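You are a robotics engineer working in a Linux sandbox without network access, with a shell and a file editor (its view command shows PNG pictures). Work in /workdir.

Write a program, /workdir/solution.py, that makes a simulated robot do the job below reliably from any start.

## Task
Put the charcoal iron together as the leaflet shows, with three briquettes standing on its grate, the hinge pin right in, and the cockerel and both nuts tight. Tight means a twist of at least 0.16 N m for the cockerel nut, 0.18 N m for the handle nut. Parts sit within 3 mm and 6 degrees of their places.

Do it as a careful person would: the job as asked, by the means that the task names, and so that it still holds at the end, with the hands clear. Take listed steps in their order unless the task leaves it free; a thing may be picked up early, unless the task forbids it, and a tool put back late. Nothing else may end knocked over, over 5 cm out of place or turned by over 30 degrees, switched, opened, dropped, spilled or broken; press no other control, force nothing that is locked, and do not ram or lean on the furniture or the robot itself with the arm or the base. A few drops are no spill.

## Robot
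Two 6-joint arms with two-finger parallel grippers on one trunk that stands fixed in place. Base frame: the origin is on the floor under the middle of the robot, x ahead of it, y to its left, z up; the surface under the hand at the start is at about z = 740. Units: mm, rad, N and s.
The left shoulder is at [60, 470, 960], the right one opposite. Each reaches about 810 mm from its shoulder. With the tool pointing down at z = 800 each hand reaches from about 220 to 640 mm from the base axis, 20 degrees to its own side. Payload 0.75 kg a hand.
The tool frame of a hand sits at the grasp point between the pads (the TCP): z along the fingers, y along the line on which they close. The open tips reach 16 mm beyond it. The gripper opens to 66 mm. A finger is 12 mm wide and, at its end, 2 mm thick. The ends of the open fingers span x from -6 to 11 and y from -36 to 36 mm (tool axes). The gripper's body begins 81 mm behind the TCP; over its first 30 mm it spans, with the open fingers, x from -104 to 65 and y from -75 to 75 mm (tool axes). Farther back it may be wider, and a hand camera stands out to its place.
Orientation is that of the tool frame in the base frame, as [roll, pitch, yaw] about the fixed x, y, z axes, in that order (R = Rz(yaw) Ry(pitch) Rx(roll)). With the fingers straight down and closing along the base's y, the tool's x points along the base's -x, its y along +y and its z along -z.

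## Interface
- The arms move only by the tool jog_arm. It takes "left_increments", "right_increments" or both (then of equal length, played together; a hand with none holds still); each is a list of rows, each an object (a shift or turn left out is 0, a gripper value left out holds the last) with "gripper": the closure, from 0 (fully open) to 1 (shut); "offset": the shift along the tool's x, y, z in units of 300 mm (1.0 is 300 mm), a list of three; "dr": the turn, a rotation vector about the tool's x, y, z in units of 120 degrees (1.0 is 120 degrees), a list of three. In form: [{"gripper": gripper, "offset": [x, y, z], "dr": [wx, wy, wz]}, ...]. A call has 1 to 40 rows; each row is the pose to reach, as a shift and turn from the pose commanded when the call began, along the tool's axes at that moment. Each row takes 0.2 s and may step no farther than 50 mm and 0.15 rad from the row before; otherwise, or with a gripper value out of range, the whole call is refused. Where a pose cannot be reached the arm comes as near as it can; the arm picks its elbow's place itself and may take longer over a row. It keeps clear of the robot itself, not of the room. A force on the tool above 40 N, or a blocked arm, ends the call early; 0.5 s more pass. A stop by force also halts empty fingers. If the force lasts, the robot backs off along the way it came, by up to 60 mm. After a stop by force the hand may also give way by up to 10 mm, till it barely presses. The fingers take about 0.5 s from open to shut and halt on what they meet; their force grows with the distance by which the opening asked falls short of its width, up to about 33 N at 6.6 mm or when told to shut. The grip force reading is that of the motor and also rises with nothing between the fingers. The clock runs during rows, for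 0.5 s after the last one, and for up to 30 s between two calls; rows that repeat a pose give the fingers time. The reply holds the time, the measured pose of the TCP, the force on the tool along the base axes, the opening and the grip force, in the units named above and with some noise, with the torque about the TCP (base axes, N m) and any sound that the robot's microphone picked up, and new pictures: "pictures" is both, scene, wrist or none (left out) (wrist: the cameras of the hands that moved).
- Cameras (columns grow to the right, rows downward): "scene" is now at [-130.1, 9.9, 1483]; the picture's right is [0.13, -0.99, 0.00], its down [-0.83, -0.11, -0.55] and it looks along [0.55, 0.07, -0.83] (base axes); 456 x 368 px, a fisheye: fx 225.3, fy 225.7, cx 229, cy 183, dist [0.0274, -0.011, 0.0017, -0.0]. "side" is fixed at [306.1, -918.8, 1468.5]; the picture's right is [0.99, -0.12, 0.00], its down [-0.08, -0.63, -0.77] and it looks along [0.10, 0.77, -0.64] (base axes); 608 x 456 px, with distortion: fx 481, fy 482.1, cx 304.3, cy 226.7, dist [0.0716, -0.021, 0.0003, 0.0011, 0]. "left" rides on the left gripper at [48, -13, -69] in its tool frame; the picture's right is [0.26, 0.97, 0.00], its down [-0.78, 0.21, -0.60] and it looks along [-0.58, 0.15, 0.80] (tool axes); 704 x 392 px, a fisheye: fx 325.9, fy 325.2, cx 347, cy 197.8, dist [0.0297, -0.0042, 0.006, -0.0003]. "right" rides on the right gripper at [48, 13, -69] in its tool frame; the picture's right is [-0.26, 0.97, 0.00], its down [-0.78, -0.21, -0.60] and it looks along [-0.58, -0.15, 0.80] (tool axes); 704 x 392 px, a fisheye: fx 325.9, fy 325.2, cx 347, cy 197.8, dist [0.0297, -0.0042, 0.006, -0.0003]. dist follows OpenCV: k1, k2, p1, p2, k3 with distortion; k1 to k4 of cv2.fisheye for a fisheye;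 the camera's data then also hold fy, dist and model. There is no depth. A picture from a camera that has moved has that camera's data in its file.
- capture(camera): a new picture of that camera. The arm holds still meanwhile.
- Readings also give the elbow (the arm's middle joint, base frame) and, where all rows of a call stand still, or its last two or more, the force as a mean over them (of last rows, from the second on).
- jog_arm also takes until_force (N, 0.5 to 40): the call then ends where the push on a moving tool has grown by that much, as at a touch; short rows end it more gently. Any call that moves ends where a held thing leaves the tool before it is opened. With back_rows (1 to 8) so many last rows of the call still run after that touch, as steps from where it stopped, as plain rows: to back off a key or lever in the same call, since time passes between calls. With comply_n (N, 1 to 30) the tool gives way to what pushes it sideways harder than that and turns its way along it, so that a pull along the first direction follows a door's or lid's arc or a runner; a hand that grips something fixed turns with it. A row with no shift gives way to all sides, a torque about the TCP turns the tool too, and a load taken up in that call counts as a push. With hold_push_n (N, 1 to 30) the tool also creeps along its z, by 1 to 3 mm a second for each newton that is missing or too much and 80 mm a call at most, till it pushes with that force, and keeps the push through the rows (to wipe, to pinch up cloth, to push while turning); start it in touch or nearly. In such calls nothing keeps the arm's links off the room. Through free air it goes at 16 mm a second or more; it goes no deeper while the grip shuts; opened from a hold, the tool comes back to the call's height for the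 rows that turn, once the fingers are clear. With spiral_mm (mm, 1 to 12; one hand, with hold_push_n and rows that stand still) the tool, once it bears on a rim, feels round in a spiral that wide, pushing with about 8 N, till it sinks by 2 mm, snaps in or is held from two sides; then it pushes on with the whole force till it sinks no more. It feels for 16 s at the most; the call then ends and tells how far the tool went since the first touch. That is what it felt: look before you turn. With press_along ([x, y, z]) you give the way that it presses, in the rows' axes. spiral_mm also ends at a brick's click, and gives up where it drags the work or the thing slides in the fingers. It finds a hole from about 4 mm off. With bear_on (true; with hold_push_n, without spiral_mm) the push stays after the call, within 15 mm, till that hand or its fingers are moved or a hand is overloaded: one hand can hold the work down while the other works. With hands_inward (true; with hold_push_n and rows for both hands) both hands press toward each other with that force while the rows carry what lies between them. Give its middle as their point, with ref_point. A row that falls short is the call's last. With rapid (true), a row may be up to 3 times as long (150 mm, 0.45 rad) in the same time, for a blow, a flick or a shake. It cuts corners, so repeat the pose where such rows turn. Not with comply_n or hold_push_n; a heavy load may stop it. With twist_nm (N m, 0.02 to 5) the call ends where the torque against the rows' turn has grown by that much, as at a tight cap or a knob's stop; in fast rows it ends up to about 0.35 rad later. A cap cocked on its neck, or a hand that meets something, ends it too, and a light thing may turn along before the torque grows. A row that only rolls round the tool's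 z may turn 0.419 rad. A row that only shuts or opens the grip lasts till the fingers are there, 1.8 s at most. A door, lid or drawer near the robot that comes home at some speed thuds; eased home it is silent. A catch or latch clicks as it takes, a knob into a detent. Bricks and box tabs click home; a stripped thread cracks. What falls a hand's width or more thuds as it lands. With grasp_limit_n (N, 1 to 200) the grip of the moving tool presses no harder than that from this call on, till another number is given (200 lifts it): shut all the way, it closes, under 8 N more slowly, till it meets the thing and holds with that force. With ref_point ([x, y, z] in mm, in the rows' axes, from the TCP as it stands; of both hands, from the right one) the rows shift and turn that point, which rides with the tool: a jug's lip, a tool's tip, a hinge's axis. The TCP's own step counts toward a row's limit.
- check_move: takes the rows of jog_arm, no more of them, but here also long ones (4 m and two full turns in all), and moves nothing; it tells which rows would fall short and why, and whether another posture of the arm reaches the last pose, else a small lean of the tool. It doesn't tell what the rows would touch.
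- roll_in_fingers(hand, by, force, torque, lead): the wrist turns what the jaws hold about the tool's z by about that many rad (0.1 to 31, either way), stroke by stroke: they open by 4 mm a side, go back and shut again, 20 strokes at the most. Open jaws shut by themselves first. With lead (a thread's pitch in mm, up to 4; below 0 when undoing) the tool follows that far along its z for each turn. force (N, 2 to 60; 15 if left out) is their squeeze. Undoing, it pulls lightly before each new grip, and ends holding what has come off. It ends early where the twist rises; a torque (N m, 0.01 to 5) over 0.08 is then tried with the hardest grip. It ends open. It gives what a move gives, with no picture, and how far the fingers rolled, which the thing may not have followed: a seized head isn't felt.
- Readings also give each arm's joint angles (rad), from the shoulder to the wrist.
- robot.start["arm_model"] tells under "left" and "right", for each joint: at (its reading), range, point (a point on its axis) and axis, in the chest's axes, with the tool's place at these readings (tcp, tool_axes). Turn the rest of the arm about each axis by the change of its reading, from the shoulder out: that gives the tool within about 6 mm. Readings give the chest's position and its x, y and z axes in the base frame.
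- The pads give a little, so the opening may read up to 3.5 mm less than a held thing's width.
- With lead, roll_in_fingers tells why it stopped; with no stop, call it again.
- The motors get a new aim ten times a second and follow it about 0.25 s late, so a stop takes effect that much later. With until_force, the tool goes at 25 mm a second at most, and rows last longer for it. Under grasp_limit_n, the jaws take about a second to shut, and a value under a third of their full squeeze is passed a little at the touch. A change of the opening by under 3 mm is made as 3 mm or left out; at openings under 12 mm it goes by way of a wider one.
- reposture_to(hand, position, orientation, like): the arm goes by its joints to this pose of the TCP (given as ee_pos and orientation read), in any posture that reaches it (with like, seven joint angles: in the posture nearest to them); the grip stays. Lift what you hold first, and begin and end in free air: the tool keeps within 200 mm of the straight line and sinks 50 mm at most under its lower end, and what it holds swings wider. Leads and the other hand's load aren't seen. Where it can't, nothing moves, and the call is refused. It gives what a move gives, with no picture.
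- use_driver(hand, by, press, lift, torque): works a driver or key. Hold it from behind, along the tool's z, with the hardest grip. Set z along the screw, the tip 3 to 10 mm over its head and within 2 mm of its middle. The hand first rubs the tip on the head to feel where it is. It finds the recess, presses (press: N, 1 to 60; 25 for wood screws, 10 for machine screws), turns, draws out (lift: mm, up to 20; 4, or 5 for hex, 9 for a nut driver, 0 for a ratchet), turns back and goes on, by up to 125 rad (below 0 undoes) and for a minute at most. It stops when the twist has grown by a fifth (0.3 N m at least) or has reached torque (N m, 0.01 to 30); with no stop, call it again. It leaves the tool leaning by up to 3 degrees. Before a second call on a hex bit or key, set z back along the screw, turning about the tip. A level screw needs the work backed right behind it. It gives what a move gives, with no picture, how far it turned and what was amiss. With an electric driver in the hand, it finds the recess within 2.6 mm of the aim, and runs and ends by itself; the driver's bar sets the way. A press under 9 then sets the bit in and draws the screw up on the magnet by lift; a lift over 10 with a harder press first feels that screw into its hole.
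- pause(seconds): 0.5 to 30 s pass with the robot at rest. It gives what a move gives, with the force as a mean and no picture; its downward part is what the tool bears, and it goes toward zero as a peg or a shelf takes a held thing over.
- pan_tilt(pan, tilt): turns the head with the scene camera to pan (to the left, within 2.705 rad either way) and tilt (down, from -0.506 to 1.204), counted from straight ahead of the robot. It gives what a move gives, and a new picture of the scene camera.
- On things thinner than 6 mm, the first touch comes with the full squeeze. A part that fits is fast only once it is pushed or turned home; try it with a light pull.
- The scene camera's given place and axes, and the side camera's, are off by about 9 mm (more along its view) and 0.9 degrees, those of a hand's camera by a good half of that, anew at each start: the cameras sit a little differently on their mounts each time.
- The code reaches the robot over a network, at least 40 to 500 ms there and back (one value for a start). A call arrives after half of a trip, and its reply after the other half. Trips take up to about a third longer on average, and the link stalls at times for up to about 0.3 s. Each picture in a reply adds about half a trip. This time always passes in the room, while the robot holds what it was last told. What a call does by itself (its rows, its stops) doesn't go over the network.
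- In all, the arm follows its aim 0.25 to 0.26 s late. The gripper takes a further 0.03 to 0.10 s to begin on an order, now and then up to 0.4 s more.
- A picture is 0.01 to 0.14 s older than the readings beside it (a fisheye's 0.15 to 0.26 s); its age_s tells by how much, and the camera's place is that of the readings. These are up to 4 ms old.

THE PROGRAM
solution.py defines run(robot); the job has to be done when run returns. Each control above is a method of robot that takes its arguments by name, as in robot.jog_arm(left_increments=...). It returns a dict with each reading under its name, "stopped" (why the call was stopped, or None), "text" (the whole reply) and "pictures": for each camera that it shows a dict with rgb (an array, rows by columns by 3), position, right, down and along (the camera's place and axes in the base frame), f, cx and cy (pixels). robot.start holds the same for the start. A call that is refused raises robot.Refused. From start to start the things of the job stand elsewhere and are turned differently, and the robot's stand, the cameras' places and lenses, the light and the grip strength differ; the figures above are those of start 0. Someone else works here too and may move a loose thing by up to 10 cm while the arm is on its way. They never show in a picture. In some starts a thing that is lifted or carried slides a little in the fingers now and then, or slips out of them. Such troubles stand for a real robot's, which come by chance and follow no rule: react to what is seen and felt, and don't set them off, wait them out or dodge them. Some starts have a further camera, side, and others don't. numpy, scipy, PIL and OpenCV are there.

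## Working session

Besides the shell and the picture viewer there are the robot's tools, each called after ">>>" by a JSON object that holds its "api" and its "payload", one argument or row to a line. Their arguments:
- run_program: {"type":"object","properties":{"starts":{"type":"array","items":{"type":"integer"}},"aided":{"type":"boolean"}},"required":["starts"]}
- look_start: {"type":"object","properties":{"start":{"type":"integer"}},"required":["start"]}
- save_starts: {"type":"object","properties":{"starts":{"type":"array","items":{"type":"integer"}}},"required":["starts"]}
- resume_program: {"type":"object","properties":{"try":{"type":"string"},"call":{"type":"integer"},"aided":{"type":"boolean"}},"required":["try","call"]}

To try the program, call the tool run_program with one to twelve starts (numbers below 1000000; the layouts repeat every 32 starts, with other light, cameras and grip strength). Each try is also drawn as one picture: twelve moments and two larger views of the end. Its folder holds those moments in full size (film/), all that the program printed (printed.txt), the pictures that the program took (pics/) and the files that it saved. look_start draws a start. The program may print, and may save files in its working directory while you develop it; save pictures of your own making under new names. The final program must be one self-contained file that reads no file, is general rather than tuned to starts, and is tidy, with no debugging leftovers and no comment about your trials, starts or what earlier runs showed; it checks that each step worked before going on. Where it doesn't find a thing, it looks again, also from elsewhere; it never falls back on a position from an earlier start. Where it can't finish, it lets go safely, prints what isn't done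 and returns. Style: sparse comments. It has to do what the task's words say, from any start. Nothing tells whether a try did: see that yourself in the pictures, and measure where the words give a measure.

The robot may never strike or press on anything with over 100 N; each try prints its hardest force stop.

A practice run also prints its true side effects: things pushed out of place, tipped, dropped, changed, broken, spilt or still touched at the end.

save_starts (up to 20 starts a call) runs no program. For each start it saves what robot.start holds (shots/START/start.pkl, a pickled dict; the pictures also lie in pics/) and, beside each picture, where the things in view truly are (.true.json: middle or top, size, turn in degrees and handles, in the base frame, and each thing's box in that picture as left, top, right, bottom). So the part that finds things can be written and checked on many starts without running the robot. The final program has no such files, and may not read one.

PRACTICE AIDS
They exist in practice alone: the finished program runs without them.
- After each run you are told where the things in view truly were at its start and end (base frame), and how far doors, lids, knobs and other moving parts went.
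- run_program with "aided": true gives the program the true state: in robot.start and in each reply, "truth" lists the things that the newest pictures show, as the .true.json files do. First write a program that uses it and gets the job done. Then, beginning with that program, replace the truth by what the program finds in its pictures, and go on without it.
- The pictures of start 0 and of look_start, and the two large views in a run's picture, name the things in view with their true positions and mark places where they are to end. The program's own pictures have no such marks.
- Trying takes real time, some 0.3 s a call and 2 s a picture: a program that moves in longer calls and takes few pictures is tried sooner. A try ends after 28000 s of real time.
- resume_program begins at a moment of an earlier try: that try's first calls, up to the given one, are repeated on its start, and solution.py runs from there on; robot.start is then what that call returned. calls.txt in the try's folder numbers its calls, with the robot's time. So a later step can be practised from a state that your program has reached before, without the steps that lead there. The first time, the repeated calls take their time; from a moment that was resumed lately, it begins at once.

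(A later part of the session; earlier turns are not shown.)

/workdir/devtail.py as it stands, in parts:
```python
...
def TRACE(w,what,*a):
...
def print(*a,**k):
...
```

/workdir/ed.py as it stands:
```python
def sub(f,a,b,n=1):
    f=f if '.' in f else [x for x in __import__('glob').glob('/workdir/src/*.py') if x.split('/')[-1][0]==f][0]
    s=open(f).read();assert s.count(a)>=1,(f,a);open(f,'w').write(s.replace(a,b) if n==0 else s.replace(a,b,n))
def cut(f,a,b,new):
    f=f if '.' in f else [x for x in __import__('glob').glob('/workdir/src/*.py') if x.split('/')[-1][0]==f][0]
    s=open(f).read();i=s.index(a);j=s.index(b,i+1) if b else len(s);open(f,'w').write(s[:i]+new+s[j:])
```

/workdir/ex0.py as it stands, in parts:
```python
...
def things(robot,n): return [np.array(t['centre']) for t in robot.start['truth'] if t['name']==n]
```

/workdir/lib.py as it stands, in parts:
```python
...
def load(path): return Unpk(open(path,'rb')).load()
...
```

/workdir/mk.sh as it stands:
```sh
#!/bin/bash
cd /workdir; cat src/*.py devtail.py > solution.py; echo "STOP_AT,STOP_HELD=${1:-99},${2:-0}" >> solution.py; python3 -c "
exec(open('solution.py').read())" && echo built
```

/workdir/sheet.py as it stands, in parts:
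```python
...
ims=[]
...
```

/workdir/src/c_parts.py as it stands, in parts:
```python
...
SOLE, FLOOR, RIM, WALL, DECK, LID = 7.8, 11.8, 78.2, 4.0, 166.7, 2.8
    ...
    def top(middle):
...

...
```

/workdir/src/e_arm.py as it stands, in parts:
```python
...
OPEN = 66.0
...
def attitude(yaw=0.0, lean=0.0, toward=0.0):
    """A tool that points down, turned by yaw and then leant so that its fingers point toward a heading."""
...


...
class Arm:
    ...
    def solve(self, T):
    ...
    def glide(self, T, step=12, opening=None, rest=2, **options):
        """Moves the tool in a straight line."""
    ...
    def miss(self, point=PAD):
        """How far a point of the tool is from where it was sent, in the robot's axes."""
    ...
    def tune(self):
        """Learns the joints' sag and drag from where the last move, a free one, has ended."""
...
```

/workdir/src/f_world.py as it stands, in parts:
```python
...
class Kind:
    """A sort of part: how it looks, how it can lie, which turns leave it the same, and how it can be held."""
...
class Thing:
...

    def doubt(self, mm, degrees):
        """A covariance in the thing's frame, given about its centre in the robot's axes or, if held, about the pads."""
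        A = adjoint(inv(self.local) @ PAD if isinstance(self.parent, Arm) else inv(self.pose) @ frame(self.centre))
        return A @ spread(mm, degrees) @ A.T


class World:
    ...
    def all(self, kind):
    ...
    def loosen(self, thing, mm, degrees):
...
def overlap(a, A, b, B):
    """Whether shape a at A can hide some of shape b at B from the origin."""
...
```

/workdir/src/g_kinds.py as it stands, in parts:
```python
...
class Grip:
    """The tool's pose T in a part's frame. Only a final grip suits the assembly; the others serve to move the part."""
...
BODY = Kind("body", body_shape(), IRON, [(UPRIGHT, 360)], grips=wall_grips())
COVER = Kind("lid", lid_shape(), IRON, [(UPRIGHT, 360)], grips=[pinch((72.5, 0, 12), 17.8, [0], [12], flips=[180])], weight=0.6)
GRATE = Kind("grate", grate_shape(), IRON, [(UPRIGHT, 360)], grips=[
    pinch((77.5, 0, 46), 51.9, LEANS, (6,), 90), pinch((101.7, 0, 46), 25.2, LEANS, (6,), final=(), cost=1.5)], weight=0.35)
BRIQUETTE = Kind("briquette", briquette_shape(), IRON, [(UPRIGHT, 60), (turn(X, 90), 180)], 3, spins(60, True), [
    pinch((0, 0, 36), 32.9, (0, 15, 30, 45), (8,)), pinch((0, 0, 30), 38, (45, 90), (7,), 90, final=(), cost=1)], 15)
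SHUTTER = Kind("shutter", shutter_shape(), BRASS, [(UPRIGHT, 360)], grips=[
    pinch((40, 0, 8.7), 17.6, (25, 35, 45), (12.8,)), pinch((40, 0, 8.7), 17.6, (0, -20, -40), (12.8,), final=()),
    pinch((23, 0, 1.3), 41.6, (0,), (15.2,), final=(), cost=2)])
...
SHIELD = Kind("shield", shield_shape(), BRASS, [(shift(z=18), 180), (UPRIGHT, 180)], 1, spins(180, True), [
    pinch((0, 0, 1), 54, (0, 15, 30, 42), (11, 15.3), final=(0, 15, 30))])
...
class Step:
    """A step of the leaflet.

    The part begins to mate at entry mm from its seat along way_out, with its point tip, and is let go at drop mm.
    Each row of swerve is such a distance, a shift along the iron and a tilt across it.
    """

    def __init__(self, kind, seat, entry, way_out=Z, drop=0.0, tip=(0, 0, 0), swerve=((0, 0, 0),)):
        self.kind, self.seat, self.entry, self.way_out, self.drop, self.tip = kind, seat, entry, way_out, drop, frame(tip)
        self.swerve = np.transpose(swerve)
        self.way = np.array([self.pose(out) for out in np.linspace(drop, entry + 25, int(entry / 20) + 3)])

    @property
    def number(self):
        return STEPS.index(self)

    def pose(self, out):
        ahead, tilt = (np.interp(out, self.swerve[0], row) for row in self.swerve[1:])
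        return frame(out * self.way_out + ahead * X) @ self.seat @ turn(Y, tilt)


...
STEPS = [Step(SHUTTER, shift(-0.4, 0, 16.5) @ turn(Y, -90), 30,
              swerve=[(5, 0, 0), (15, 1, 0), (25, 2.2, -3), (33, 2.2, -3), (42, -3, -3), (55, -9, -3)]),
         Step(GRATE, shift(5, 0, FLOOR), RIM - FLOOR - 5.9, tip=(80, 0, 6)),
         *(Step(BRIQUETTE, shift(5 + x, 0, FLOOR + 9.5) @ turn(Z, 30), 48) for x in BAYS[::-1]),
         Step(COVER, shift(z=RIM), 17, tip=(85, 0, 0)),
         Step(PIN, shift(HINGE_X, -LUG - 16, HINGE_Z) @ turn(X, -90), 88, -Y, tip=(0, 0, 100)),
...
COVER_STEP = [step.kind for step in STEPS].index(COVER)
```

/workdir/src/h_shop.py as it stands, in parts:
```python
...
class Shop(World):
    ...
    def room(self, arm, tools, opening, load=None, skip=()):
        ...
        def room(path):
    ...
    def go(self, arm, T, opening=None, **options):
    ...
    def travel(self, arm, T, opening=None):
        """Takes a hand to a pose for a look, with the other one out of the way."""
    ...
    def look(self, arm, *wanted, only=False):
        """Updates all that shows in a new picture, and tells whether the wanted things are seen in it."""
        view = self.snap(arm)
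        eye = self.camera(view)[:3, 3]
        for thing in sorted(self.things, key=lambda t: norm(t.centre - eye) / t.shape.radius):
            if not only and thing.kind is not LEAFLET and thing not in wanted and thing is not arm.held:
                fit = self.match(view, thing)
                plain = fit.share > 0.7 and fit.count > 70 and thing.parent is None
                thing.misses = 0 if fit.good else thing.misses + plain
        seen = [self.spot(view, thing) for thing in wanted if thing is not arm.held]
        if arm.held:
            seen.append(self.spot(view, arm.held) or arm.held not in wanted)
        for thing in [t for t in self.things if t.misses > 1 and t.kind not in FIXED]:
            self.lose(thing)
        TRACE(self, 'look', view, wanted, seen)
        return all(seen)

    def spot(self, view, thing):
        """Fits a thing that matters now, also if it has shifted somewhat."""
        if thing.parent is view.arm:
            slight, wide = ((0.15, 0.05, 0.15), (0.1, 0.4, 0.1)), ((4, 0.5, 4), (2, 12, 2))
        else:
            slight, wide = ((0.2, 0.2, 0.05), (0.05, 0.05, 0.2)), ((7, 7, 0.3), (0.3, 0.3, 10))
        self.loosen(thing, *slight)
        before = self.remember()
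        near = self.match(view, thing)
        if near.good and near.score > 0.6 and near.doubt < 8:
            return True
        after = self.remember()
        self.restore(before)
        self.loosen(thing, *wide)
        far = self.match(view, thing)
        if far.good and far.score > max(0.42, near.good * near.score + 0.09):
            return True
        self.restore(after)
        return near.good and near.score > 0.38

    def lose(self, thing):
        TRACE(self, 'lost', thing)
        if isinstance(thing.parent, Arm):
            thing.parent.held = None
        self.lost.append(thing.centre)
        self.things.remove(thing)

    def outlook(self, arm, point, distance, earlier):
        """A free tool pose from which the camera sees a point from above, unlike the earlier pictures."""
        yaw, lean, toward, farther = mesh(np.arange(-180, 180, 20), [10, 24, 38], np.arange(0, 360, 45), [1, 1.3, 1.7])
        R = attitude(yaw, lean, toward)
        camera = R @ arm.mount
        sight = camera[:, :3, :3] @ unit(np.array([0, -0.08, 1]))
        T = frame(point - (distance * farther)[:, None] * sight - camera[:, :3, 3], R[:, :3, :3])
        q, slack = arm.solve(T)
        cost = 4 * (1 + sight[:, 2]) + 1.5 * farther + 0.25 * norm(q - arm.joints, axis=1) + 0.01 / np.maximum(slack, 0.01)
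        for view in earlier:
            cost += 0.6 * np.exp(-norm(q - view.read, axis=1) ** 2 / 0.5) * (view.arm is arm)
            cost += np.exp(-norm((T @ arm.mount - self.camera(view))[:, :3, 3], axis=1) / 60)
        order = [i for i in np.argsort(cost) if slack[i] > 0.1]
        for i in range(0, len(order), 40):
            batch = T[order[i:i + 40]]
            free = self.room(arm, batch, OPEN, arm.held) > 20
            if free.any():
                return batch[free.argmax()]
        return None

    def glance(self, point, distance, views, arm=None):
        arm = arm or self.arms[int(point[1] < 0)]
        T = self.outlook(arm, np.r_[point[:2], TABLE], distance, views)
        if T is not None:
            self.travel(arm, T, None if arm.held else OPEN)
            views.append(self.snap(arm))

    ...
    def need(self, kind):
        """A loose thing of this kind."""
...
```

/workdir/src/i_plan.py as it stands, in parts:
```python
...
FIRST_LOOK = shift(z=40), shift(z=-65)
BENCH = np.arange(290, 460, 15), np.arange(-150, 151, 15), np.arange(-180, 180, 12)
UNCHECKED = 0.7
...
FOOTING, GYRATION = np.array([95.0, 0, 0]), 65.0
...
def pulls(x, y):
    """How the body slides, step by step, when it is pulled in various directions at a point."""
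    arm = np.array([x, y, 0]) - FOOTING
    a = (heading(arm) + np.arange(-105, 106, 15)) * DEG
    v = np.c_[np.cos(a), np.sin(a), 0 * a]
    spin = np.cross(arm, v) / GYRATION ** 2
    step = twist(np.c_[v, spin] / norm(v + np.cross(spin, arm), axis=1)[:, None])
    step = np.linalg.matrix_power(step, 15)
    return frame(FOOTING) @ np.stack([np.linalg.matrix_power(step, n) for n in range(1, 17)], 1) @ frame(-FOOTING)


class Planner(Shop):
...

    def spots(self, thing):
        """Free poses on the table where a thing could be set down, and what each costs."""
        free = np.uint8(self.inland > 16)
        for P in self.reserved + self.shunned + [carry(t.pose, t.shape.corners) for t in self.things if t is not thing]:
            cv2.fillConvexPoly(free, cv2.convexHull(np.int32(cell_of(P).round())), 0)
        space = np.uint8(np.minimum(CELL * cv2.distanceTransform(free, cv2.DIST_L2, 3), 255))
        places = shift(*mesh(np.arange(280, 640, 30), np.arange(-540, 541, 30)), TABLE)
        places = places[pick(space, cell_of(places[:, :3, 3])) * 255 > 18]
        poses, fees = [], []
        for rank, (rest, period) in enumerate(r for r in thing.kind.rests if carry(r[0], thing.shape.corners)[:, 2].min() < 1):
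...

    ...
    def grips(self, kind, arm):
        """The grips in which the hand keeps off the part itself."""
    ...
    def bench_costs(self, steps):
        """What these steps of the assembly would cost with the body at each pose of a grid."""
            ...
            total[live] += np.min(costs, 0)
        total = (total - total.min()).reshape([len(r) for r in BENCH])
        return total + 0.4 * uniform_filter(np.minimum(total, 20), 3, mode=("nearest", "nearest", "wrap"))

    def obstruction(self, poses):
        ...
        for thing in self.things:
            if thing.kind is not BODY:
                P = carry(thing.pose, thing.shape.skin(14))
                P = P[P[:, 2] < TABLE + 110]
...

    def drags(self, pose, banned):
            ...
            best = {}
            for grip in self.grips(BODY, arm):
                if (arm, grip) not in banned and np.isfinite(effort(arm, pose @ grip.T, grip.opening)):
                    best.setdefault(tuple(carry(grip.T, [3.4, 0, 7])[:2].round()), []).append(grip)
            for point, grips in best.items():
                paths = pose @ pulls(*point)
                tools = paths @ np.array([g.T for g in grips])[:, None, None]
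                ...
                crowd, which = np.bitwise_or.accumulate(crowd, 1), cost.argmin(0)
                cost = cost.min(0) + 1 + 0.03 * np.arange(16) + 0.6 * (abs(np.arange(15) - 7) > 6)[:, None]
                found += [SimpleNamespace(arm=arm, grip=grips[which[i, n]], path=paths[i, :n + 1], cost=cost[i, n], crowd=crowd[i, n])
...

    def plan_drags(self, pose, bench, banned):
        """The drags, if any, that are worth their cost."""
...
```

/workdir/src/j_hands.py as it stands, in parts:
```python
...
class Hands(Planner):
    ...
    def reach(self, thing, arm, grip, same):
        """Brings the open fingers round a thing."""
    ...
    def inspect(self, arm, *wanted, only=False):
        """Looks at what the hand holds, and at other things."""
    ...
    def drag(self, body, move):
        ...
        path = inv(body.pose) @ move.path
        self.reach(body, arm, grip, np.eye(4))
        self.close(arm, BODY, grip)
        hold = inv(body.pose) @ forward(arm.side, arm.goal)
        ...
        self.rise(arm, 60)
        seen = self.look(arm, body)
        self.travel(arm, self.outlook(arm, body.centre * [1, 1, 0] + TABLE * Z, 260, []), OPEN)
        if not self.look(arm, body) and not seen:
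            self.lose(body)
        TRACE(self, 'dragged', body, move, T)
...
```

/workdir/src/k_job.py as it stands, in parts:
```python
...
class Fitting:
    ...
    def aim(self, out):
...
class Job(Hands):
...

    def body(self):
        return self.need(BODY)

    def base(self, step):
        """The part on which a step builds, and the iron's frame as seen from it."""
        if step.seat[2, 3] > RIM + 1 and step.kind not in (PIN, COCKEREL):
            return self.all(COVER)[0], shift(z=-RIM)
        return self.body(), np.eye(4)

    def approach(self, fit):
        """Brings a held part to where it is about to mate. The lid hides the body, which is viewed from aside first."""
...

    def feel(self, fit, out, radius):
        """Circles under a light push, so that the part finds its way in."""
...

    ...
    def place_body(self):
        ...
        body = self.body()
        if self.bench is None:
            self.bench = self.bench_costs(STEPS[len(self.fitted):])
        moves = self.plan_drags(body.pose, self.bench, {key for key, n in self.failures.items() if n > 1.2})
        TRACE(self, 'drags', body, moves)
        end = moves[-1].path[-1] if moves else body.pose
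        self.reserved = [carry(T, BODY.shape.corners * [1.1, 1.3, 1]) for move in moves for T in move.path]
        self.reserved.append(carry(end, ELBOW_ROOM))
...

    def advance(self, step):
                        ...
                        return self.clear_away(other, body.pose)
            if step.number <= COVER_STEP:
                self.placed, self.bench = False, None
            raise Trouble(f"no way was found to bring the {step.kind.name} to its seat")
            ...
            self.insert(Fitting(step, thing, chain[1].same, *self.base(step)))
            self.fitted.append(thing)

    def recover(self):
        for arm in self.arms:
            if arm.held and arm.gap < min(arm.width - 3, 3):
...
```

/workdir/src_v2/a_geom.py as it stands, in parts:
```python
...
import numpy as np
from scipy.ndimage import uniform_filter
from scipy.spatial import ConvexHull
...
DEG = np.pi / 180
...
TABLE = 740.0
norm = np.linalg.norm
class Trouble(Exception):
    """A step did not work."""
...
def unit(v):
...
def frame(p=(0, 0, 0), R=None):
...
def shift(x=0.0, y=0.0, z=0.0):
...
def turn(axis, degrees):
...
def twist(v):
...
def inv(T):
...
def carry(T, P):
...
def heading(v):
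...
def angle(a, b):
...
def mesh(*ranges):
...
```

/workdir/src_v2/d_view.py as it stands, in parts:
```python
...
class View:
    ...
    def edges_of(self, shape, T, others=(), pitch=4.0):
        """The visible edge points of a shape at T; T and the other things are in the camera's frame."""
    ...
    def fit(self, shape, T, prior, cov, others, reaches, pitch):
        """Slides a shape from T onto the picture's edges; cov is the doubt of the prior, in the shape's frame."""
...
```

```bash
cd /workdir; cut -c1-200 runs/018_start18/trace.txt | grep -v "^ " | head -120
```

```text
355 843s == CK 5 cpu0
355 843s plan lid[340. 270. 791.] NONE
355 843s !! Trouble: no way was found to bring the lid to its seat
355 843s == CK 5 cpu1
355 843s drags [336. -23.]86 r[ 35. -49.]n11->[ 425. -162.]86c0 r[110. -50.]n1->[ 439. -157.]86c0
357 858s look r body:0.58[-0.8  0.3  1.2][ 0.3  0.4 -0. ]
358 860s look r body:0.64[0.4 0.7 0.5][ 0.2  0.  -0. ]
359 862s look r body:0.63[ 0.5 -0.  -0.1][ 0.1 -0.2  0. ]
361 865s reached r gap14.2 F[-4. -4.  1.] [1.2 0.7 1. ]
362 866s close r gap4.0 F[0. 1. 5.] w4.0
363 872s drag r gap4.0 F[ -3.   5. -10.] [ 12.4 -19.3   1. ] [-0.6 -0.4 -2.7] None
364 874s drag r gap4.0 F[-11.   4.  -1.] [ 17.1 -26.6   1.1] [-0.8 -0.4 -3. ] None
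368 881s look r body:0.66[-0.3  0.3  0.3][ 0.3  0.  -0.1]
369 885s look r body:0.77[ 0.1 -0.3 -0. ][-0.2  0.1 -0.1]
369 885s dragged [ 424. -166.]89 hand [ 423. -166.]89 plan [ 425. -162.]86
369 885s == CK 5 cpu8
369 885s drags [ 424. -166.]89 r[144. -42.]n1->[ 433. -154.]89c0
371 900s look r body:0.57[ 0.4 -0.5 -0.3][-0.3 -0.2 -0. ]
372 902s look r body:0.53[ 0.5 -0.4  0.1][-0.1 -0.   0.1]
373 904s look r body:0.54[ 0.1 -0.5  0.1][-0.2  0.   0.1]
375 907s reached r gap13.9 F[-7. -5.  2.] [ 0.7 -0.1  0.7]
376 908s close r gap4.0 F[-9. -7.  0.] w4.0
377 910s drag r gap4.3 F[-18. -14.   7.] [2.4 5.8 0.7] [ 0.9 -0.2  0.2] None
378 911s drag r gap4.3 F[-17. -15.   6.] [0.9 7.7 0.6] [ 0.9 -0.4  0.3] None
381 916s look r body:0.60[ 0.8 -0.6 -0.3][-0.4 -0.3  0. ]
382 919s look r body:0.65[ 0.1 -0.2 -0.1][ 0.1 -0.1  0.1]
382 919s dragged [ 433. -156.]88 hand [ 433. -156.]89 plan [ 433. -154.]89
382 919s == CK 5 cpu13
382 919s drags [ 433. -156.]88
382 919s == CK 5 cpu16
382 919s plan lid[340. 270. 791.] NONE
382 919s !! Trouble: no way was found to bring the lid to its seat
382 919s == CK 5 cpu16
382 919s drags [ 433. -156.]88 r[152.  39.]n12->[330.  -8.]88c0 r[35. 49.]n2->[309. -22.]81c0
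384 938s look r body:0.73[-0.2  0.2  0.5][-0.1  0.  -0. ]
385 940s look r body:0.68[ 0.6  0.  -0.2][-0.1 -0.   0.1]
386 942s look r body:0.67[-0.2  0.8  0.7][ 0.3  0.2 -0.1]
388 945s reached r gap13.5 F[2. 1. 2.] [-0.2 -0.4  0.2]
389 946s close r gap4.0 F[-3. -3.  3.] w4.0
391 953s drag r gap4.0 F[ -2. -22.   2.] [-31.4  19.1   1. ] [0.7 0.9 2.8] None
392 955s drag r gap4.0 F[  0. -20.   2.] [-34.3  16.5   0.6] [0.8 0.6 2.2] None
395 961s look r body:0.56[0.  1.  1.1][-0.  -0.  -0.1]
396 965s look r body:0.77[-0.   0.1  0. ][-0.2  0.1 -0.1]
396 965s dragged [331.  -7.]87 hand [331.  -8.]86 plan [330.  -8.]88
396 965s == CK 5 cpu23
396 965s drags [331.  -7.]87 r[35. 49.]n2->[309. -21.]80c0
397 975s look r body:0.66[-0.   0.4  0. ][ 0.   0.1 -0.1]
398 977s look r body:0.63[ 0.6  0.6 -0.3][-0.1 -0.1 -0. ]
399 979s look r body:0.60[0.2 0.6 0.1][0.3 0.1 0. ]
401 982s reached r gap13.9 F[0. 2. 2.] [-0.2 -0.1 -0. ]
402 983s close r gap4.0 F[2. 3. 6.] w4.0
403 985s drag r gap4.0 F[10. 15. -6.] [-9.3 -0.2  0.2] [ 0.7 -0.5 -0.6] None
404 986s drag r gap4.0 F[11. 13. -6.] [-12.5   1.8   0.1] [ 0.5 -0.4  1. ] None
407 992s look r body:0.67[-0.4  1.2  0.4][ 0.3 -0.  -0.3]
408 997s look r body:0.71[-0.1 -0.1  0.2][-0.3  0.1 -0.1]
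408 997s dragged [313. -23.]79 hand [314. -23.]79 plan [309. -21.]80
408 997s == CK 5 cpu29
408 997s drags [313. -23.]79 l[112.  49.]n1->[301. -15.]79c0
411 1014s look l body:0.69[ 0.4 -0.2 -0.7][-0.2 -0.3  0.1]
412 1017s look l body:0.67[ 0.4 -0.  -0.6][-0.2 -0.3 -0. ]
413 1018s look l body:0.64[-0.2 -0.8  0.3][-0.3  0.1  0.1]
415 1021s reached l gap14.5 F[-3.  7.  2.] [-0.6  0.6  0.9]
416 1022s close l gap4.0 F[-0. -0.  6.] w4.0
417 1024s drag l gap4.0 F[ 10. -16.  -6.] [-7.7  2.1  0.8] [-0.4 -0.3  0.7] None
418 1025s drag l gap4.0 F[  9. -14.  -8.] [-11.6  -0.    0.6] [-0.5 -0.2  0.4] None
421 1031s look l body:0.64[ 0.5 -0.5 -0.3][-0.  -0.2  0.4]
423 1041s look l body:0.76[ 0.4  0.  -0.3][-0.2 -0.2  0. ]
423 1041s dragged [305. -12.]78 hand [305. -14.]79 plan [301. -15.]79
423 1041s == CK 5 cpu35
423 1041s drags [305. -12.]78
423 1041s == CK 5 cpu38
423 1041s plan lid[340. 270. 791.] l0@[340. 270.] l0@[305.  -8.]
425 1053s look l lid:0.79[-0.2  0.5 -0.4][ 0.2 -0.2 -0.2]
426 1056s look l lid:0.66[-0.2 -0.5  0.3][ 0.1  0.  -0.2]
427 1057s look l lid:0.63[0.2 0.1 0.3][ 0.1  0.1 -0.1]
429 1060s reached l gap28.1 F[-4.  1.  2.] [ 1.3 -0.1  0.6]
430 1062s close l gap17.8 F[-5.  4.  5.] w17.8
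431 1064s look l lid:0.63[-0.3 -0.1  0.1][-0.5  0.  -0. ]
431 1064s == CK 5 cpu39
431 1064s plan lid[340. 270. 846.] l0@[340. 270.] l0@[305.  -8.]
433 1072s look l body:0.67[ 0.1  1.1 -0.4][ 0.1 -0.2 -0.2] lid:-
435 1079s look l lid:0.61[-0.1 -0.1 -0.1][ 0.3 -0.1 -0. ]
436 1081s look l lid:0.57[0. 0. 0.][ 0.1  0.  -0.1]
437 1083s approach l gap17.8 F[-0.  0. -4.] [ 0.4  0.5 -0.2]
438 1084s slide l gap17.8 F[ 2. -1.  1.] 12.0 [-0.5  1.8 -4.4] 4.4
439 1090s felt l gap17.8 F[  7. -16.  -2.] 12.0 [-1.8  2.9 -4.3] 4.3
440 1095s felt l gap17.8 F[ 4. -9. -7.] 12.0 [-1.3 -0.7  1.8] -1.8
441 1096s slide l gap17.8 F[ 2. -5. -2.] 4.0 [-1.1 -1.1  2.7] -2.7
443 1099s bear l gap17.8 F[-2.  5.  3.] 0.6 [-0.9 -0.1 -4.1]
446 1104s look l lid:0.55[-0.6 -0.3  0.3][ 0.3 -0.1 -0.2]
446 1104s seated lid[306.  -9. 870.] [-0.3  0.   0.1] [ 0.3 -0.1 -0.2] score0.55 n851 share0.41
446 1104s == CK 6 cpu40
446 1104s plan hinge pin[ 431. -471.  756.] r0@[ 431. -471.] r15@[ 288. -119.]
449 1116s look r hinge pin:0.48[1.3 0.3 0.5][ 0.2 -1.   5.6]
450 1118s look r hinge pin:0.62[0.1 0.6 0.5][ 0.  -0.6 -3.9]
451 1120s look r hinge pin:0.60[ 0.2  0.2 -0.3][ 0.1 -0.2 -4.6]
453 1123s reached r gap26.1 F[ 2. -1.  3.] [-1.  -0.4  0.3]
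454 1124s close r gap14.5 F[-1.  0.  2.] w16
455 1126s look r hinge pin:0.50[ 0.1 -0.2  0.4][ 0.3 -0.3 -1.5]
455 1126s == CK 6 cpu41
455 1126s plan hinge pin[ 428. -471.  810.] r1@[ 428. -471.] r15@[ 288. -119.]
457 1137s look r body:- hinge pin:0.37[0.4 0.2 0. ][-1.2 -3.5  8.5]
457 1137s !! Trouble: the iron is not where it was
457 1137s == CK 6 cpu41
457 1137s plan hinge pin[ 398. -141.  829.] r15@[ 398. -141.] r15@[ 288. -119.]
458 1140s look r body:- hinge pin:0.41[ 0.3 -0.2  0.3][-0.3  1.4  1.3]
458 1140s !! Trouble: the iron is not where it was
458 1140s == CK 6 cpu42
458 1140s plan hinge pin[ 399. -143.  828.] r15@[ 399. -143.] r15@[ 288. -119.]
459 1142s look r body:- hinge pin:0.43[ 0.3 -0.2  0.3][-0.2  1.4  0.1]
459 1142s !! Trouble: the iron is not where it was
459 1142s == CK 6 cpu42
459 1142s plan hinge pin[ 399. -143.  828.] r15@[ 399. -143.] r15@[ 288. -119.]
460 1144s look r body:- hinge pin:0.43[ 0.3 -0.2  0.3][-0.1  1.5 -0.4]
460 1144s !! Trouble: the iron is not where it was
460 1144s Traceback (most recent call last):
<run_path>.Trouble: the iron is not where it was
```

```bash
cd /workdir; python3 sheet.py 018_start18 433,436,446,451,457 0,0,1056,588 0.85
```

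```text
(no output)
```

View /workdir/v/a.png

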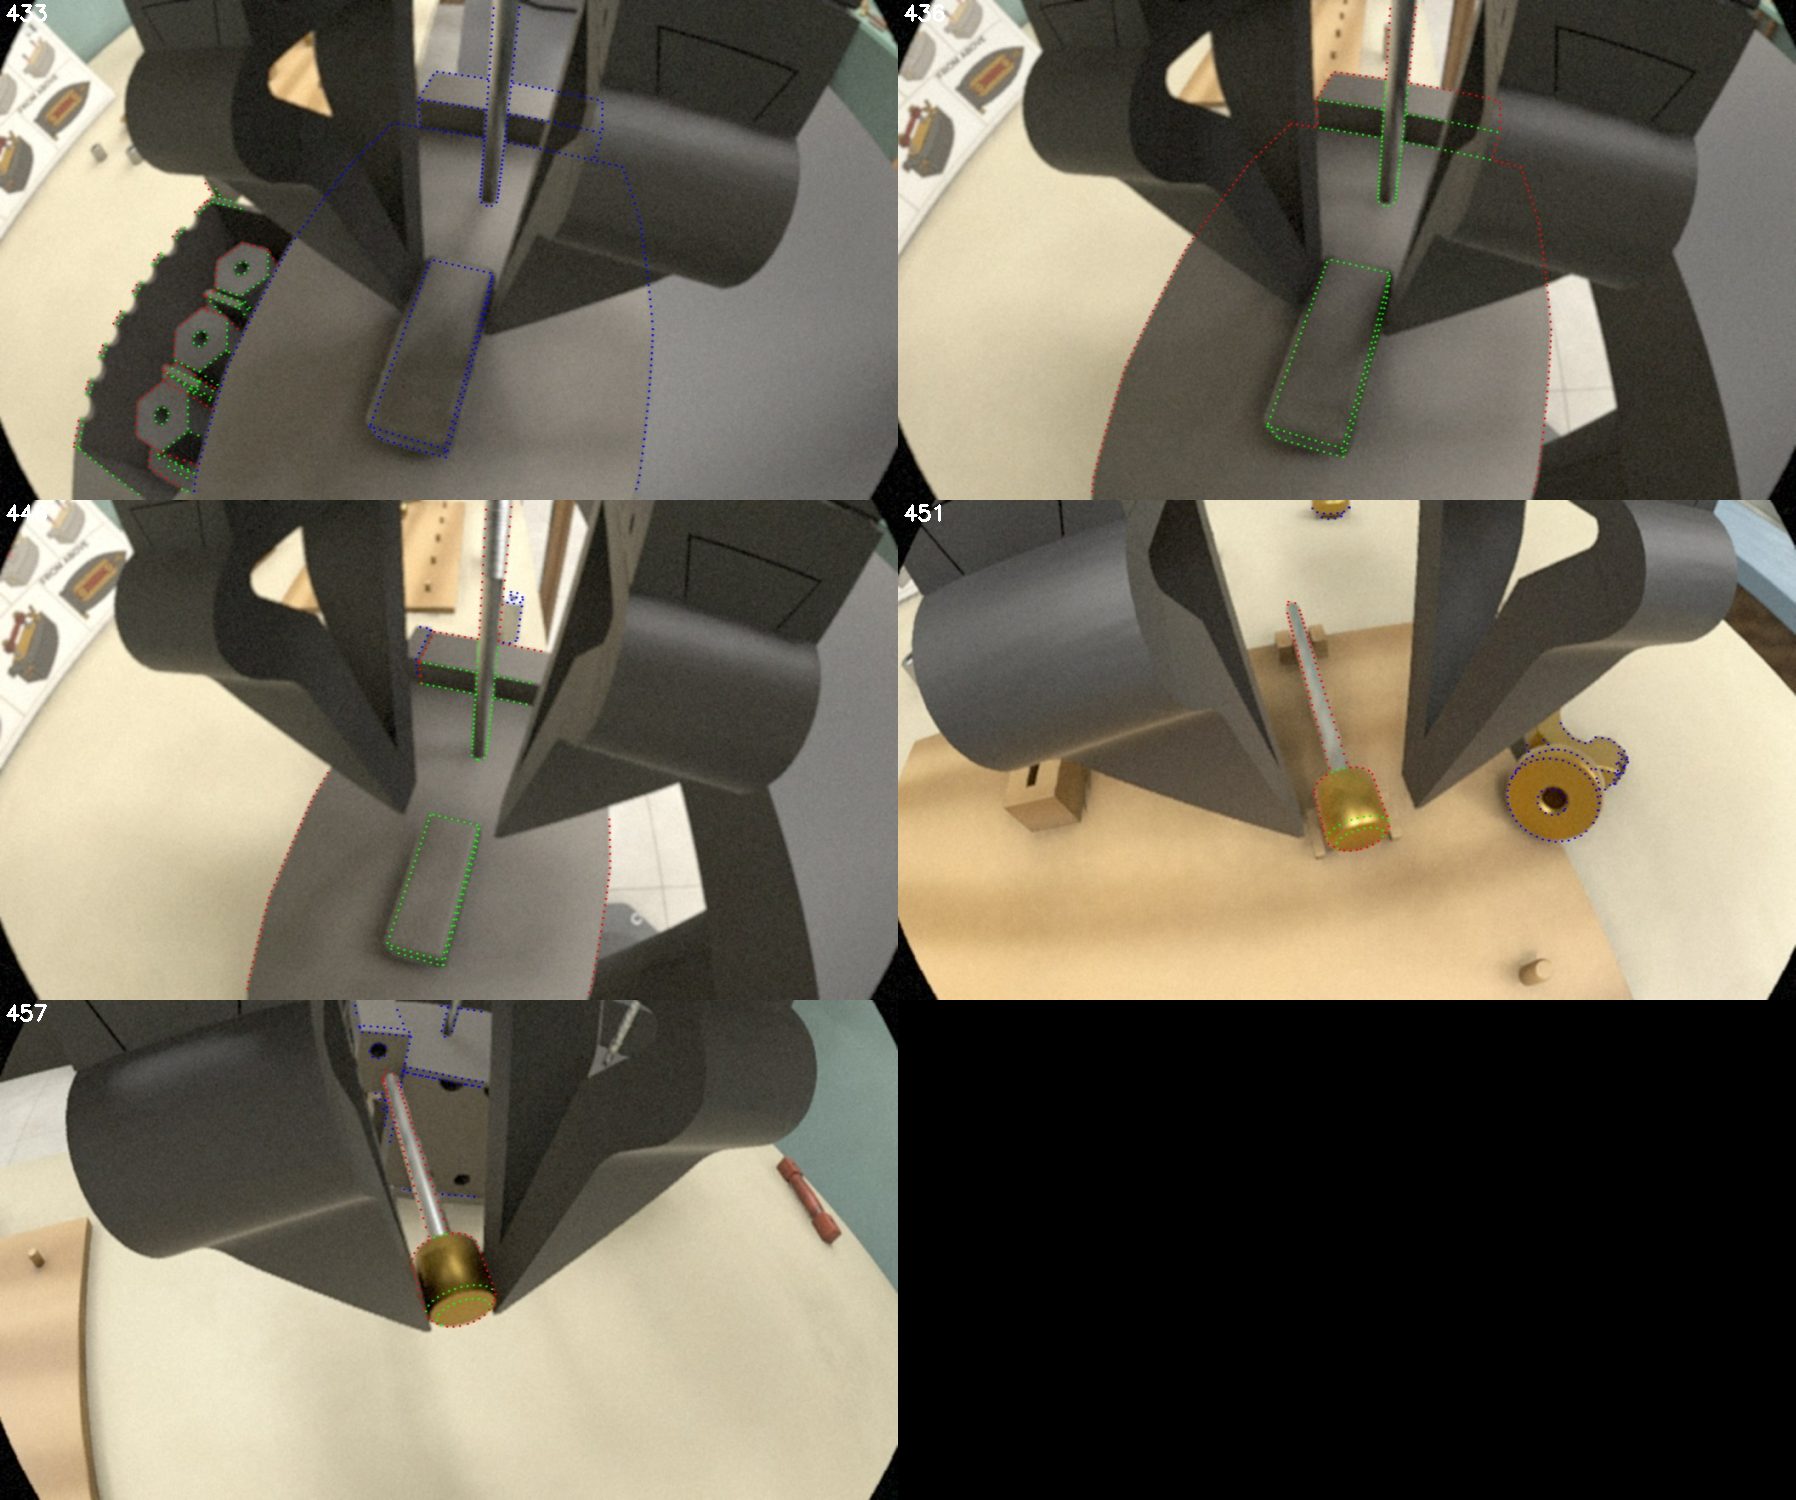

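```bash
cd /workdir; export OMP_NUM_THREADS=1; python3 - <<'E'
from ed import *
sub('a','import uniform_filter','import minimum_filter, uniform_filter')
# roots
sub('f','''    def doubt(self, mm, degrees):''','''    @property
    def root(self):
        return self.parent.root if isinstance(self.parent, Thing) else self

    def doubt(self, mm, degrees):''')
sub('h','        self.loosen(thing, *slight)','        self.loosen(thing.root, *slight)')
sub('h','        self.loosen(thing, *wide)','        self.loosen(thing.root, *wide)')
sub('h','''        self.lost.append(thing.centre)
        self.things.remove(thing)
''','''        self.lost.append(thing.centre)
        self.things.remove(thing)
        thing.parent, thing.local = None, shift(z=-1e4)

    def visible(self, view, T, thing):
        """How many pixels of a thing's outline a picture like this one would show from the tool pose T."""
        arm = view.arm
        back = inv(T @ arm.mount)
        others = [(t.shape, back @ (T @ t.local if t is arm.held else t.pose)) for t in self.things if t is not thing]
        others = [(s, U) for s, U in others if overlap(s, U, thing.shape, back @ thing.pose)]
        return 8 * view.edges_of(thing.shape, back @ thing.pose, others, 8).rim.sum()
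''')
cut('h','    def outlook(','    def glance(','''    def outlooks(self, arm, point, distance, earlier=(), slant=0):
        """Free tool poses, best first, from which the camera sees a point at a slant, unlike the earlier pictures."""
        yaw, lean, toward, farther = mesh(np.arange(-180, 180, 20), [10, 24, 38], np.arange(0, 360, 45), [1, 1.3, 1.7])
        R = attitude(yaw, lean, toward)
        camera = R @ arm.mount
        sight = camera[:, :3, :3] @ unit(np.array([0, -0.08, 1]))
        T = frame(point - (distance * farther)[:, None] * sight - camera[:, :3, 3], R[:, :3, :3])
        q, slack = arm.solve(T)
        cost = 4 * (1 - np.cos((angle(sight, -Z) - slant) * DEG)) + 1.5 * farther
        cost += 0.25 * norm(q - arm.joints, axis=1) + 0.01 / np.maximum(slack, 0.01)
        for view in earlier:
            cost += 0.6 * np.exp(-norm(q - view.read, axis=1) ** 2 / 0.5) * (view.arm is arm)
            cost += np.exp(-norm((T @ arm.mount - self.camera(view))[:, :3, 3], axis=1) / 60)
        order = [i for i in np.argsort(cost) if slack[i] > 0.1]
        for i in range(0, len(order), 40):
            batch = T[order[i:i + 40]]
            yield from batch[self.room(arm, batch, OPEN, arm.held) > 20]

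''')
sub('h','T = self.outlook(arm, np.r_[point[:2], TABLE], distance, views)','T = next(self.outlooks(arm, np.r_[point[:2], TABLE], distance, views), None)')
# drags
sub('i','np.arange(-150, 151, 15)','np.arange(-210, 151, 15)')
sub('i','''    """How the body slides, step by step, when it is pulled in various directions at a point."""
    arm = np.array([x, y, 0]) - FOOTING
    a = (heading(arm) + np.arange(-105, 106, 15)) * DEG
    v = np.c_[np.cos(a), np.sin(a), 0 * a]
    spin = np.cross(arm, v) / GYRATION ** 2
    step = twist(np.c_[v, spin] / norm(v + np.cross(spin, arm), axis=1)[:, None])
    step = np.linalg.matrix_power(step, 15)
    return frame(FOOTING) @ np.stack([np.linalg.matrix_power(step, n) for n in range(1, 17)], 1) @ frame(-FOOTING)
''','''    """How the body slides, step by step, when it is pulled in various directions at a point, and which of these push.

    A grip near the middle can steer it.
    """
    arm = np.array([x, y, 0]) - FOOTING
    middle = norm(arm) < 30
    aside, steer = mesh(np.arange(-180, 180, 15), [-0.0015, 0, 0.0015]) if middle else (np.arange(-105, 106, 15), 0)
    v = turn(Z, heading(arm) + aside)[:, :3, 0]
    spin = np.outer(steer, Z) if middle else np.cross(arm, v) / GYRATION ** 2
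    step = twist(15 * np.c_[v, spin] / norm(v + np.cross(spin, arm), axis=1)[:, None])
    paths = frame(FOOTING) @ np.stack([np.linalg.matrix_power(step, n) for n in range(1, 17)], 1) @ frame(-FOOTING)
    return paths, (steer != 0) if middle else abs(aside) > 90
''')
sub('i','''            if thing.kind is not BODY:
''','''            if thing.root.kind is not BODY:
''')
sub('i','''            for grip in self.grips(BODY, arm):
''','''            for grip in [LUMP] if self.lidded() else self.grips(BODY, arm):
''')
sub('i','paths = pose @ pulls(*point)','paths, awkward = pose @ pulls(*point)[0], pulls(*point)[1]')
sub('i','0.6 * (abs(np.arange(15) - 7) > 6)[:, None]','0.6 * awkward[:, None]')
sub('i','''    def spots(self, thing):''','''    def lidded(self):
        return next((lid for lid in self.all(COVER) if isinstance(lid.parent, Thing)), None)

    def spots(self, thing):''')
sub('i','''        total = (total - total.min()).reshape([len(r) for r in BENCH])
''','''        total = (total - min(total.min(), 999)).reshape([len(r) for r in BENCH])
''')
sub('g','GRATE = Kind(','''LUMP = Grip(shift(z=RIM) @ COVER.grips[0].T, COVER.grips[0].width, pads=COVER.grips[0].pads)
GRATE = Kind(''')
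sub('j','''        self.reach(body, arm, grip, np.eye(4))
''','''        top = self.lidded() or body
        self.reach(top, arm, grip, inv(top.pose) @ body.pose)
''')
sub('j','''        seen = self.look(arm, body)
        self.travel(arm, self.outlook(arm, body.centre * [1, 1, 0] + TABLE * Z, 260, []), OPEN)
        if not self.look(arm, body) and not seen:
''','''        seen = self.look(arm, top)
        self.travel(arm, next(self.outlooks(arm, top.pose[:3] @ np.r_[FOOTING, 1], 240), arm.pose), OPEN)
        if not self.look(arm, top) and not seen:
''')
sub('j','''            self.lose(thing)
            raise Trouble(f"the {thing.kind.name} is not where it was")''','''            self.lose(thing.root)
            raise Trouble(f"the {thing.kind.name} is not where it was")''')
sub('k','''    def body(self):
        return self.need(BODY)
''','''    def body(self):
        body = self.need(BODY)
        for thing in self.fitted:
            if thing.parent not in self.things:
                thing.parent = body
        return body
''')
cut('k','    def approach(','    def feel(','''    def peek(self, fit, view):
        """Looks at the base from two sides, past the fingers and what they hold."""
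        arm, seen = fit.arm, False
        moves = np.transpose(mesh(np.arange(-140, 141, 70), np.arange(-140, 141, 70), [25, 70]))
        posts = frame(moves) @ fit.aim(fit.step.entry + 25)
        free = (arm.solve(posts)[1] > 0.05) & (self.room(arm, posts, arm.gap, arm.held) > 15)
        worth = np.array([self.visible(view, T, fit.base) if ok else 0 for T, ok in zip(posts, free)]) / (1 + norm(moves, axis=1) / 300)
        for _ in range(2):
            best = worth.argmax()
            if worth[best] > 60:
                self.travel(arm, posts[best])
                seen |= self.inspect(arm, fit.base)
            worth *= norm((moves - moves[best])[:, :2], axis=1) > 130
        return seen

    def approach(self, fit):
        """Brings a held part to where it is about to mate."""
        arm, entry = fit.arm, fit.step.entry
        self.travel(arm, fit.aim(entry + 25))
        seen = self.inspect(arm, fit.base)
        if not seen or self.last_view.seen[fit.base].share < 0.25:
            if not self.peek(fit, self.last_view) and not seen:
                self.lose(fit.base.root)
                raise Trouble("the iron is not where it was")
            self.go(arm, fit.aim(entry + 25), rest=3)
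        for out in (13, 6.5):
            arm.tune()
            self.glide(arm, fit.aim(entry + out), 8, rest=3, pictures="wrist")
            self.inspect(arm, fit.base, only=True)
        arm.tune()
        self.glide(arm, fit.aim(entry + 2), 4)
        TRACE(self, 'approach', arm, arm.miss(fit.tip))

''')
sub('k','''        if self.bench is None:
            self.bench = self.bench_costs(STEPS[len(self.fitted):])
''','''        if self.bench is None:
            self.bench = self.bench_costs(STEPS[max(len(self.fitted), COVER_STEP + 1):])
            if not self.lidded():
                later = np.minimum(self.bench, 2 + minimum_filter(self.bench, (7, 19, 1), mode="nearest"))
                self.bench = later + self.bench_costs(STEPS[len(self.fitted):COVER_STEP + 1])
''')
sub('k','''            if step.number <= COVER_STEP:
''','''            if not any(thing.kind is SHIELD for thing in self.fitted):
''')
sub('k','''            self.fitted.append(thing)
''','''            self.fitted.append(thing)
            if step.kind is COVER:
                self.placed, self.bench = False, None
''')
E
cat t12.py | head -30
```

```text
exec(open('/workdir/lib.py').read())
ims=[]
for st in sys.argv[1].split(','):
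    w=load(f'worlds/{st}.pkl');w.failures=Counter();t0=time.time()
    bench=w.bench_costs(STEPS)
    o=[]
    for k in np.argsort(bench.min((0,1)))[:7]:
        i=np.unravel_index(bench[:,:,k].argmin(),bench.shape[:2]);o.append(f"({BENCH[0][i[0]]},{BENCH[1][i[1]]},{BENCH[2][k]}){bench[i][k]:.1f}")
    print(st,round(time.time()-t0),(bench<8).sum(),' '.join(o))
    i=np.unravel_index(bench.argmin(),bench.shape);end=shift(BENCH[0][i[0]],BENCH[1][i[1]],TABLE)@turn(Z,BENCH[2][i[2]])@frame(-FOOTING)
    ims.append(topview(w,[(carry(end,BODY.shape.corners),(0,150,0))],.47))
pack(ims,'v/a.png')
```

```bash
cd /workdir; export OMP_NUM_THREADS=1; cat > t12.py <<'E'
exec(open('/workdir/lib.py').read())
ims=[]
for st in sys.argv[1].split(','):
    w=load(f'worlds/{st}.pkl');w.failures=Counter();t0=time.time()
    for a in w.arms: a.held=None
    if not w.all(BODY): continue
    b2=w.bench_costs(STEPS[6:]);b1=np.minimum(b2,2+minimum_filter(b2,(7,19,1),mode='nearest'))+w.bench_costs(STEPS[:6])
    at=lambda T:f"{carry(T,FOOTING)[:2].round()}{heading(T[:,0]):.0f}"
    body=w.all(BODY)[0];ex=[];s=f'{st} {at(body.pose)}'
    for ph,b in enumerate((b1,b2)):
        mv=w.plan_drags(body.pose,b,set())
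        s+=' | '+' '.join(f"{d.arm.name[0]}n{len(d.path)}c{int(d.crowd).bit_count()}" for d in mv)
        if mv: body.local=mv[-1].path[-1]
        c=np.int32(((np.r_[carry(body.pose,FOOTING)[:2],heading(body.pose[:,0])]-[r[0] for r in BENCH])/[15,15,12]).round())%[999,999,30]
        s+=f' ->{at(body.pose)} {b[tuple(c)]:.1f}/{b.min():.1f}';ex.append((carry(body.pose,BODY.shape.corners),(0,150,0) if ph else (255,0,255)))
        lid=w.all(COVER)[0];lid.parent,lid.local=body,shift(z=RIM)
        for t in w.all(GRATE)+w.all(BRIQUETTE)+w.all(SHUTTER): t.parent,t.local=body,shift(50,0,10)
    print(s,round(time.time()-t0),flush=True)
E
(python3 t12.py 1,2,4,5,6,8 > v/o1 2>&1 & python3 t12.py 9,12,15,18,23,27 > v/o2 2>&1; wait); cat v/o1 v/o2; ./mk.sh 8 1
```

```text
Traceback (most recent call last):
  File "/workdir/t12.py", line 7, in <module>
    b2=w.bench_costs(STEPS[6:]);b1=np.minimum(b2,2+minimum_filter(b2,(7,19,1),mode='nearest'))+w.bench_costs(STEPS[:6])
  File "/workdir/src/i_plan.py", line 164, in bench_costs
    pick_up = np.mean([np.minimum(effort(arm, (t.pose @ kind.same)[:, None] @ grips, 30).min(0), 1 + RELAY.get(kind, 3))
                                  ~~~~~~^^^^^^^^^^^^^^^^^^^^^^^^^^^^^^^^^^^^^^^^^^^^^^^^
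  File "/workdir/src/i_plan.py", line 18, in effort
    q, slack = arm.solve(T)
               ~~~~~~~~~^^^
  File "/workdir/src/e_arm.py", line 97, in solve
    return q, np.minimum(slack, np.minimum(q - self.offsets - self.low, HIGH - q + self.offsets).min(-1))
                                                              ^^^^^^^^
AttributeError: 'Arm' object has no attribute 'low'
Traceback (most recent call last):
  File "/workdir/t12.py", line 7, in <module>
    b2=w.bench_costs(STEPS[6:]);b1=np.minimum(b2,2+minimum_filter(b2,(7,19,1),mode='nearest'))+w.bench_costs(STEPS[:6])
  File "/workdir/src/i_plan.py", line 164, in bench_costs
    pick_up = np.mean([np.minimum(effort(arm, (t.pose @ kind.same)[:, None] @ grips, 30).min(0), 1 + RELAY.get(kind, 3))
                                  ~~~~~~^^^^^^^^^^^^^^^^^^^^^^^^^^^^^^^^^^^^^^^^^^^^^^^^
  File "/workdir/src/i_plan.py", line 18, in effort
    q, slack = arm.solve(T)
               ~~~~~~~~~^^^
  File "/workdir/src/e_arm.py", line 97, in solve
    return q, np.minimum(slack, np.minimum(q - self.offsets - self.low, HIGH - q + self.offsets).min(-1))
                                                              ^^^^^^^^
AttributeError: 'Arm' object has no attribute 'low'
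built
```

>>> {"api": "resume_program", "payload": {
  "try": "016_start18",
  "call": 355
}}

```text
start 18: the program ran to its end; ended at 941 s after 38 calls; force stops 6, the hardest at 40 N; side effects: ci lid is still touched; picture: runs/019_start18/film.png
truly, at the start (base frame, mm): charcoal iron body middle [465.0, -89.0, 787.0], turned 143.0 degrees; air shutter middle [395.0, -275.0, 754.0], turned -74.0 degrees; fire grate middle [471.0, 208.0, 768.0], turned -90.0 degrees; charcoal briquette middle [590.0, 337.0, 762.0], turned 25.0 degrees; charcoal briquette middle [672.0, 141.0, 762.0], turned -62.0 degrees; charcoal briquette middle [623.0, 72.0, 762.0], turned 22.0 degrees; iron lid middle [342.0, 212.0, 792.0], turned -88.0 degrees; hinge pin middle [431.0, -470.0, 756.0], turned -90.0 degrees; heat shield middle [569.0, -364.0, 759.0], turned -102.0 degrees; wooden handle middle [292.0, -53.0, 752.0], turned 98.0 degrees; short sleeve middle [536.0, -240.0, 750.0], turned 153.0 degrees; long sleeve middle [266.0, -248.0, 759.0], turned -112.0 degrees; short sleeve middle [609.0, -250.0, 750.0], turned -23.0 degrees; long sleeve middle [281.0, -367.0, 759.0], turned -60.0 degrees; cockerel nut middle [389.0, -539.0, 753.0], turned 39.0 degrees; handle nut middle [459.0, -568.0, 747.0], turned 115.0 degrees
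truly, at the end (base frame, mm): charcoal iron body middle [323.0, 5.0, 787.0], turned 79.0 degrees; air shutter middle [303.0, -99.0, 779.0], turned 79.0 degrees; fire grate middle [319.0, -9.0, 780.0], turned 79.0 degrees; charcoal briquette middle [311.0, -57.0, 783.0], turned 79.0 degrees; charcoal briquette middle [321.0, -11.0, 783.0], turned -101.0 degrees; charcoal briquette middle [330.0, 34.0, 783.0], turned 19.0 degrees; iron lid middle [286.0, -2.0, 992.0], turned 80.0 degrees; hinge pin middle [431.0, -470.0, 756.0], turned -90.0 degrees; heat shield middle [569.0, -364.0, 759.0], turned -102.0 degrees; wooden handle middle [427.0, 421.0, 752.0], turned -30.0 degrees; short sleeve middle [536.0, -240.0, 750.0], turned 153.0 degrees; long sleeve middle [266.0, -248.0, 759.0], turned -112.0 degrees; short sleeve middle [609.0, -250.0, 750.0], turned -23.0 degrees; long sleeve middle [281.0, -367.0, 759.0], turned -60.0 degrees; cockerel nut middle [389.0, -539.0, 753.0], turned 39.0 degrees; handle nut middle [459.0, -568.0, 747.0], turned 115.0 degrees
resume 018_start18/ck/355.npy 0.0
378 906s Trouble: the left arm was halted: stopped in row 11 (left hand): the force on the tool passed its limit at 40 N (the readings are from after the stop); the commanded pose is now the measured one
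381 913s Trouble: the left arm was halted: stopped in row 10 (left hand): the force on the tool passed its limit at 40 N (the readings are from after the stop); the commanded pose is now the measured one
384 920s Trouble: the left arm was halted: stopped in row 10 (left hand): the force on the tool passed its limit at 40 N (the readings are from after the stop); the commanded pose is now the measured one
387 926s Trouble: the left arm was halted: stopped in row 10 (left hand): the force on the tool passed its limit at 40 N (the readings are from after the stop); the commanded pose is now the measured one
390 933s Trouble: the left arm was halted: stopped in row 11 (left hand): the force on the tool passed its limit at 40 N (the readings are from after the stop); the commanded pose is now the measured one
393 940s Trouble: the left arm was halted: stopped in row 10 (left hand): the force on the tool passed its limit at 40 N (the readings are from after the stop); the commanded pose is now the measured one
 self.require_free(arm)
    ~~~~~~~~~~~~~~~~~^^^^^
  File "solution.py", line 1298, in require_free
    raise Trouble(f"the {arm.name} arm was halted: {arm.reply['stopped'] or 'out of reach'}")
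<run_path>.Trouble: the left arm was halted: stopped in row 10 (left hand): the force on the tool passed its limit at 40 N (the readings are from after the stop); the commanded pose is now the measured one

fitted 5 calls 393 t 940.5 cpu 13
```

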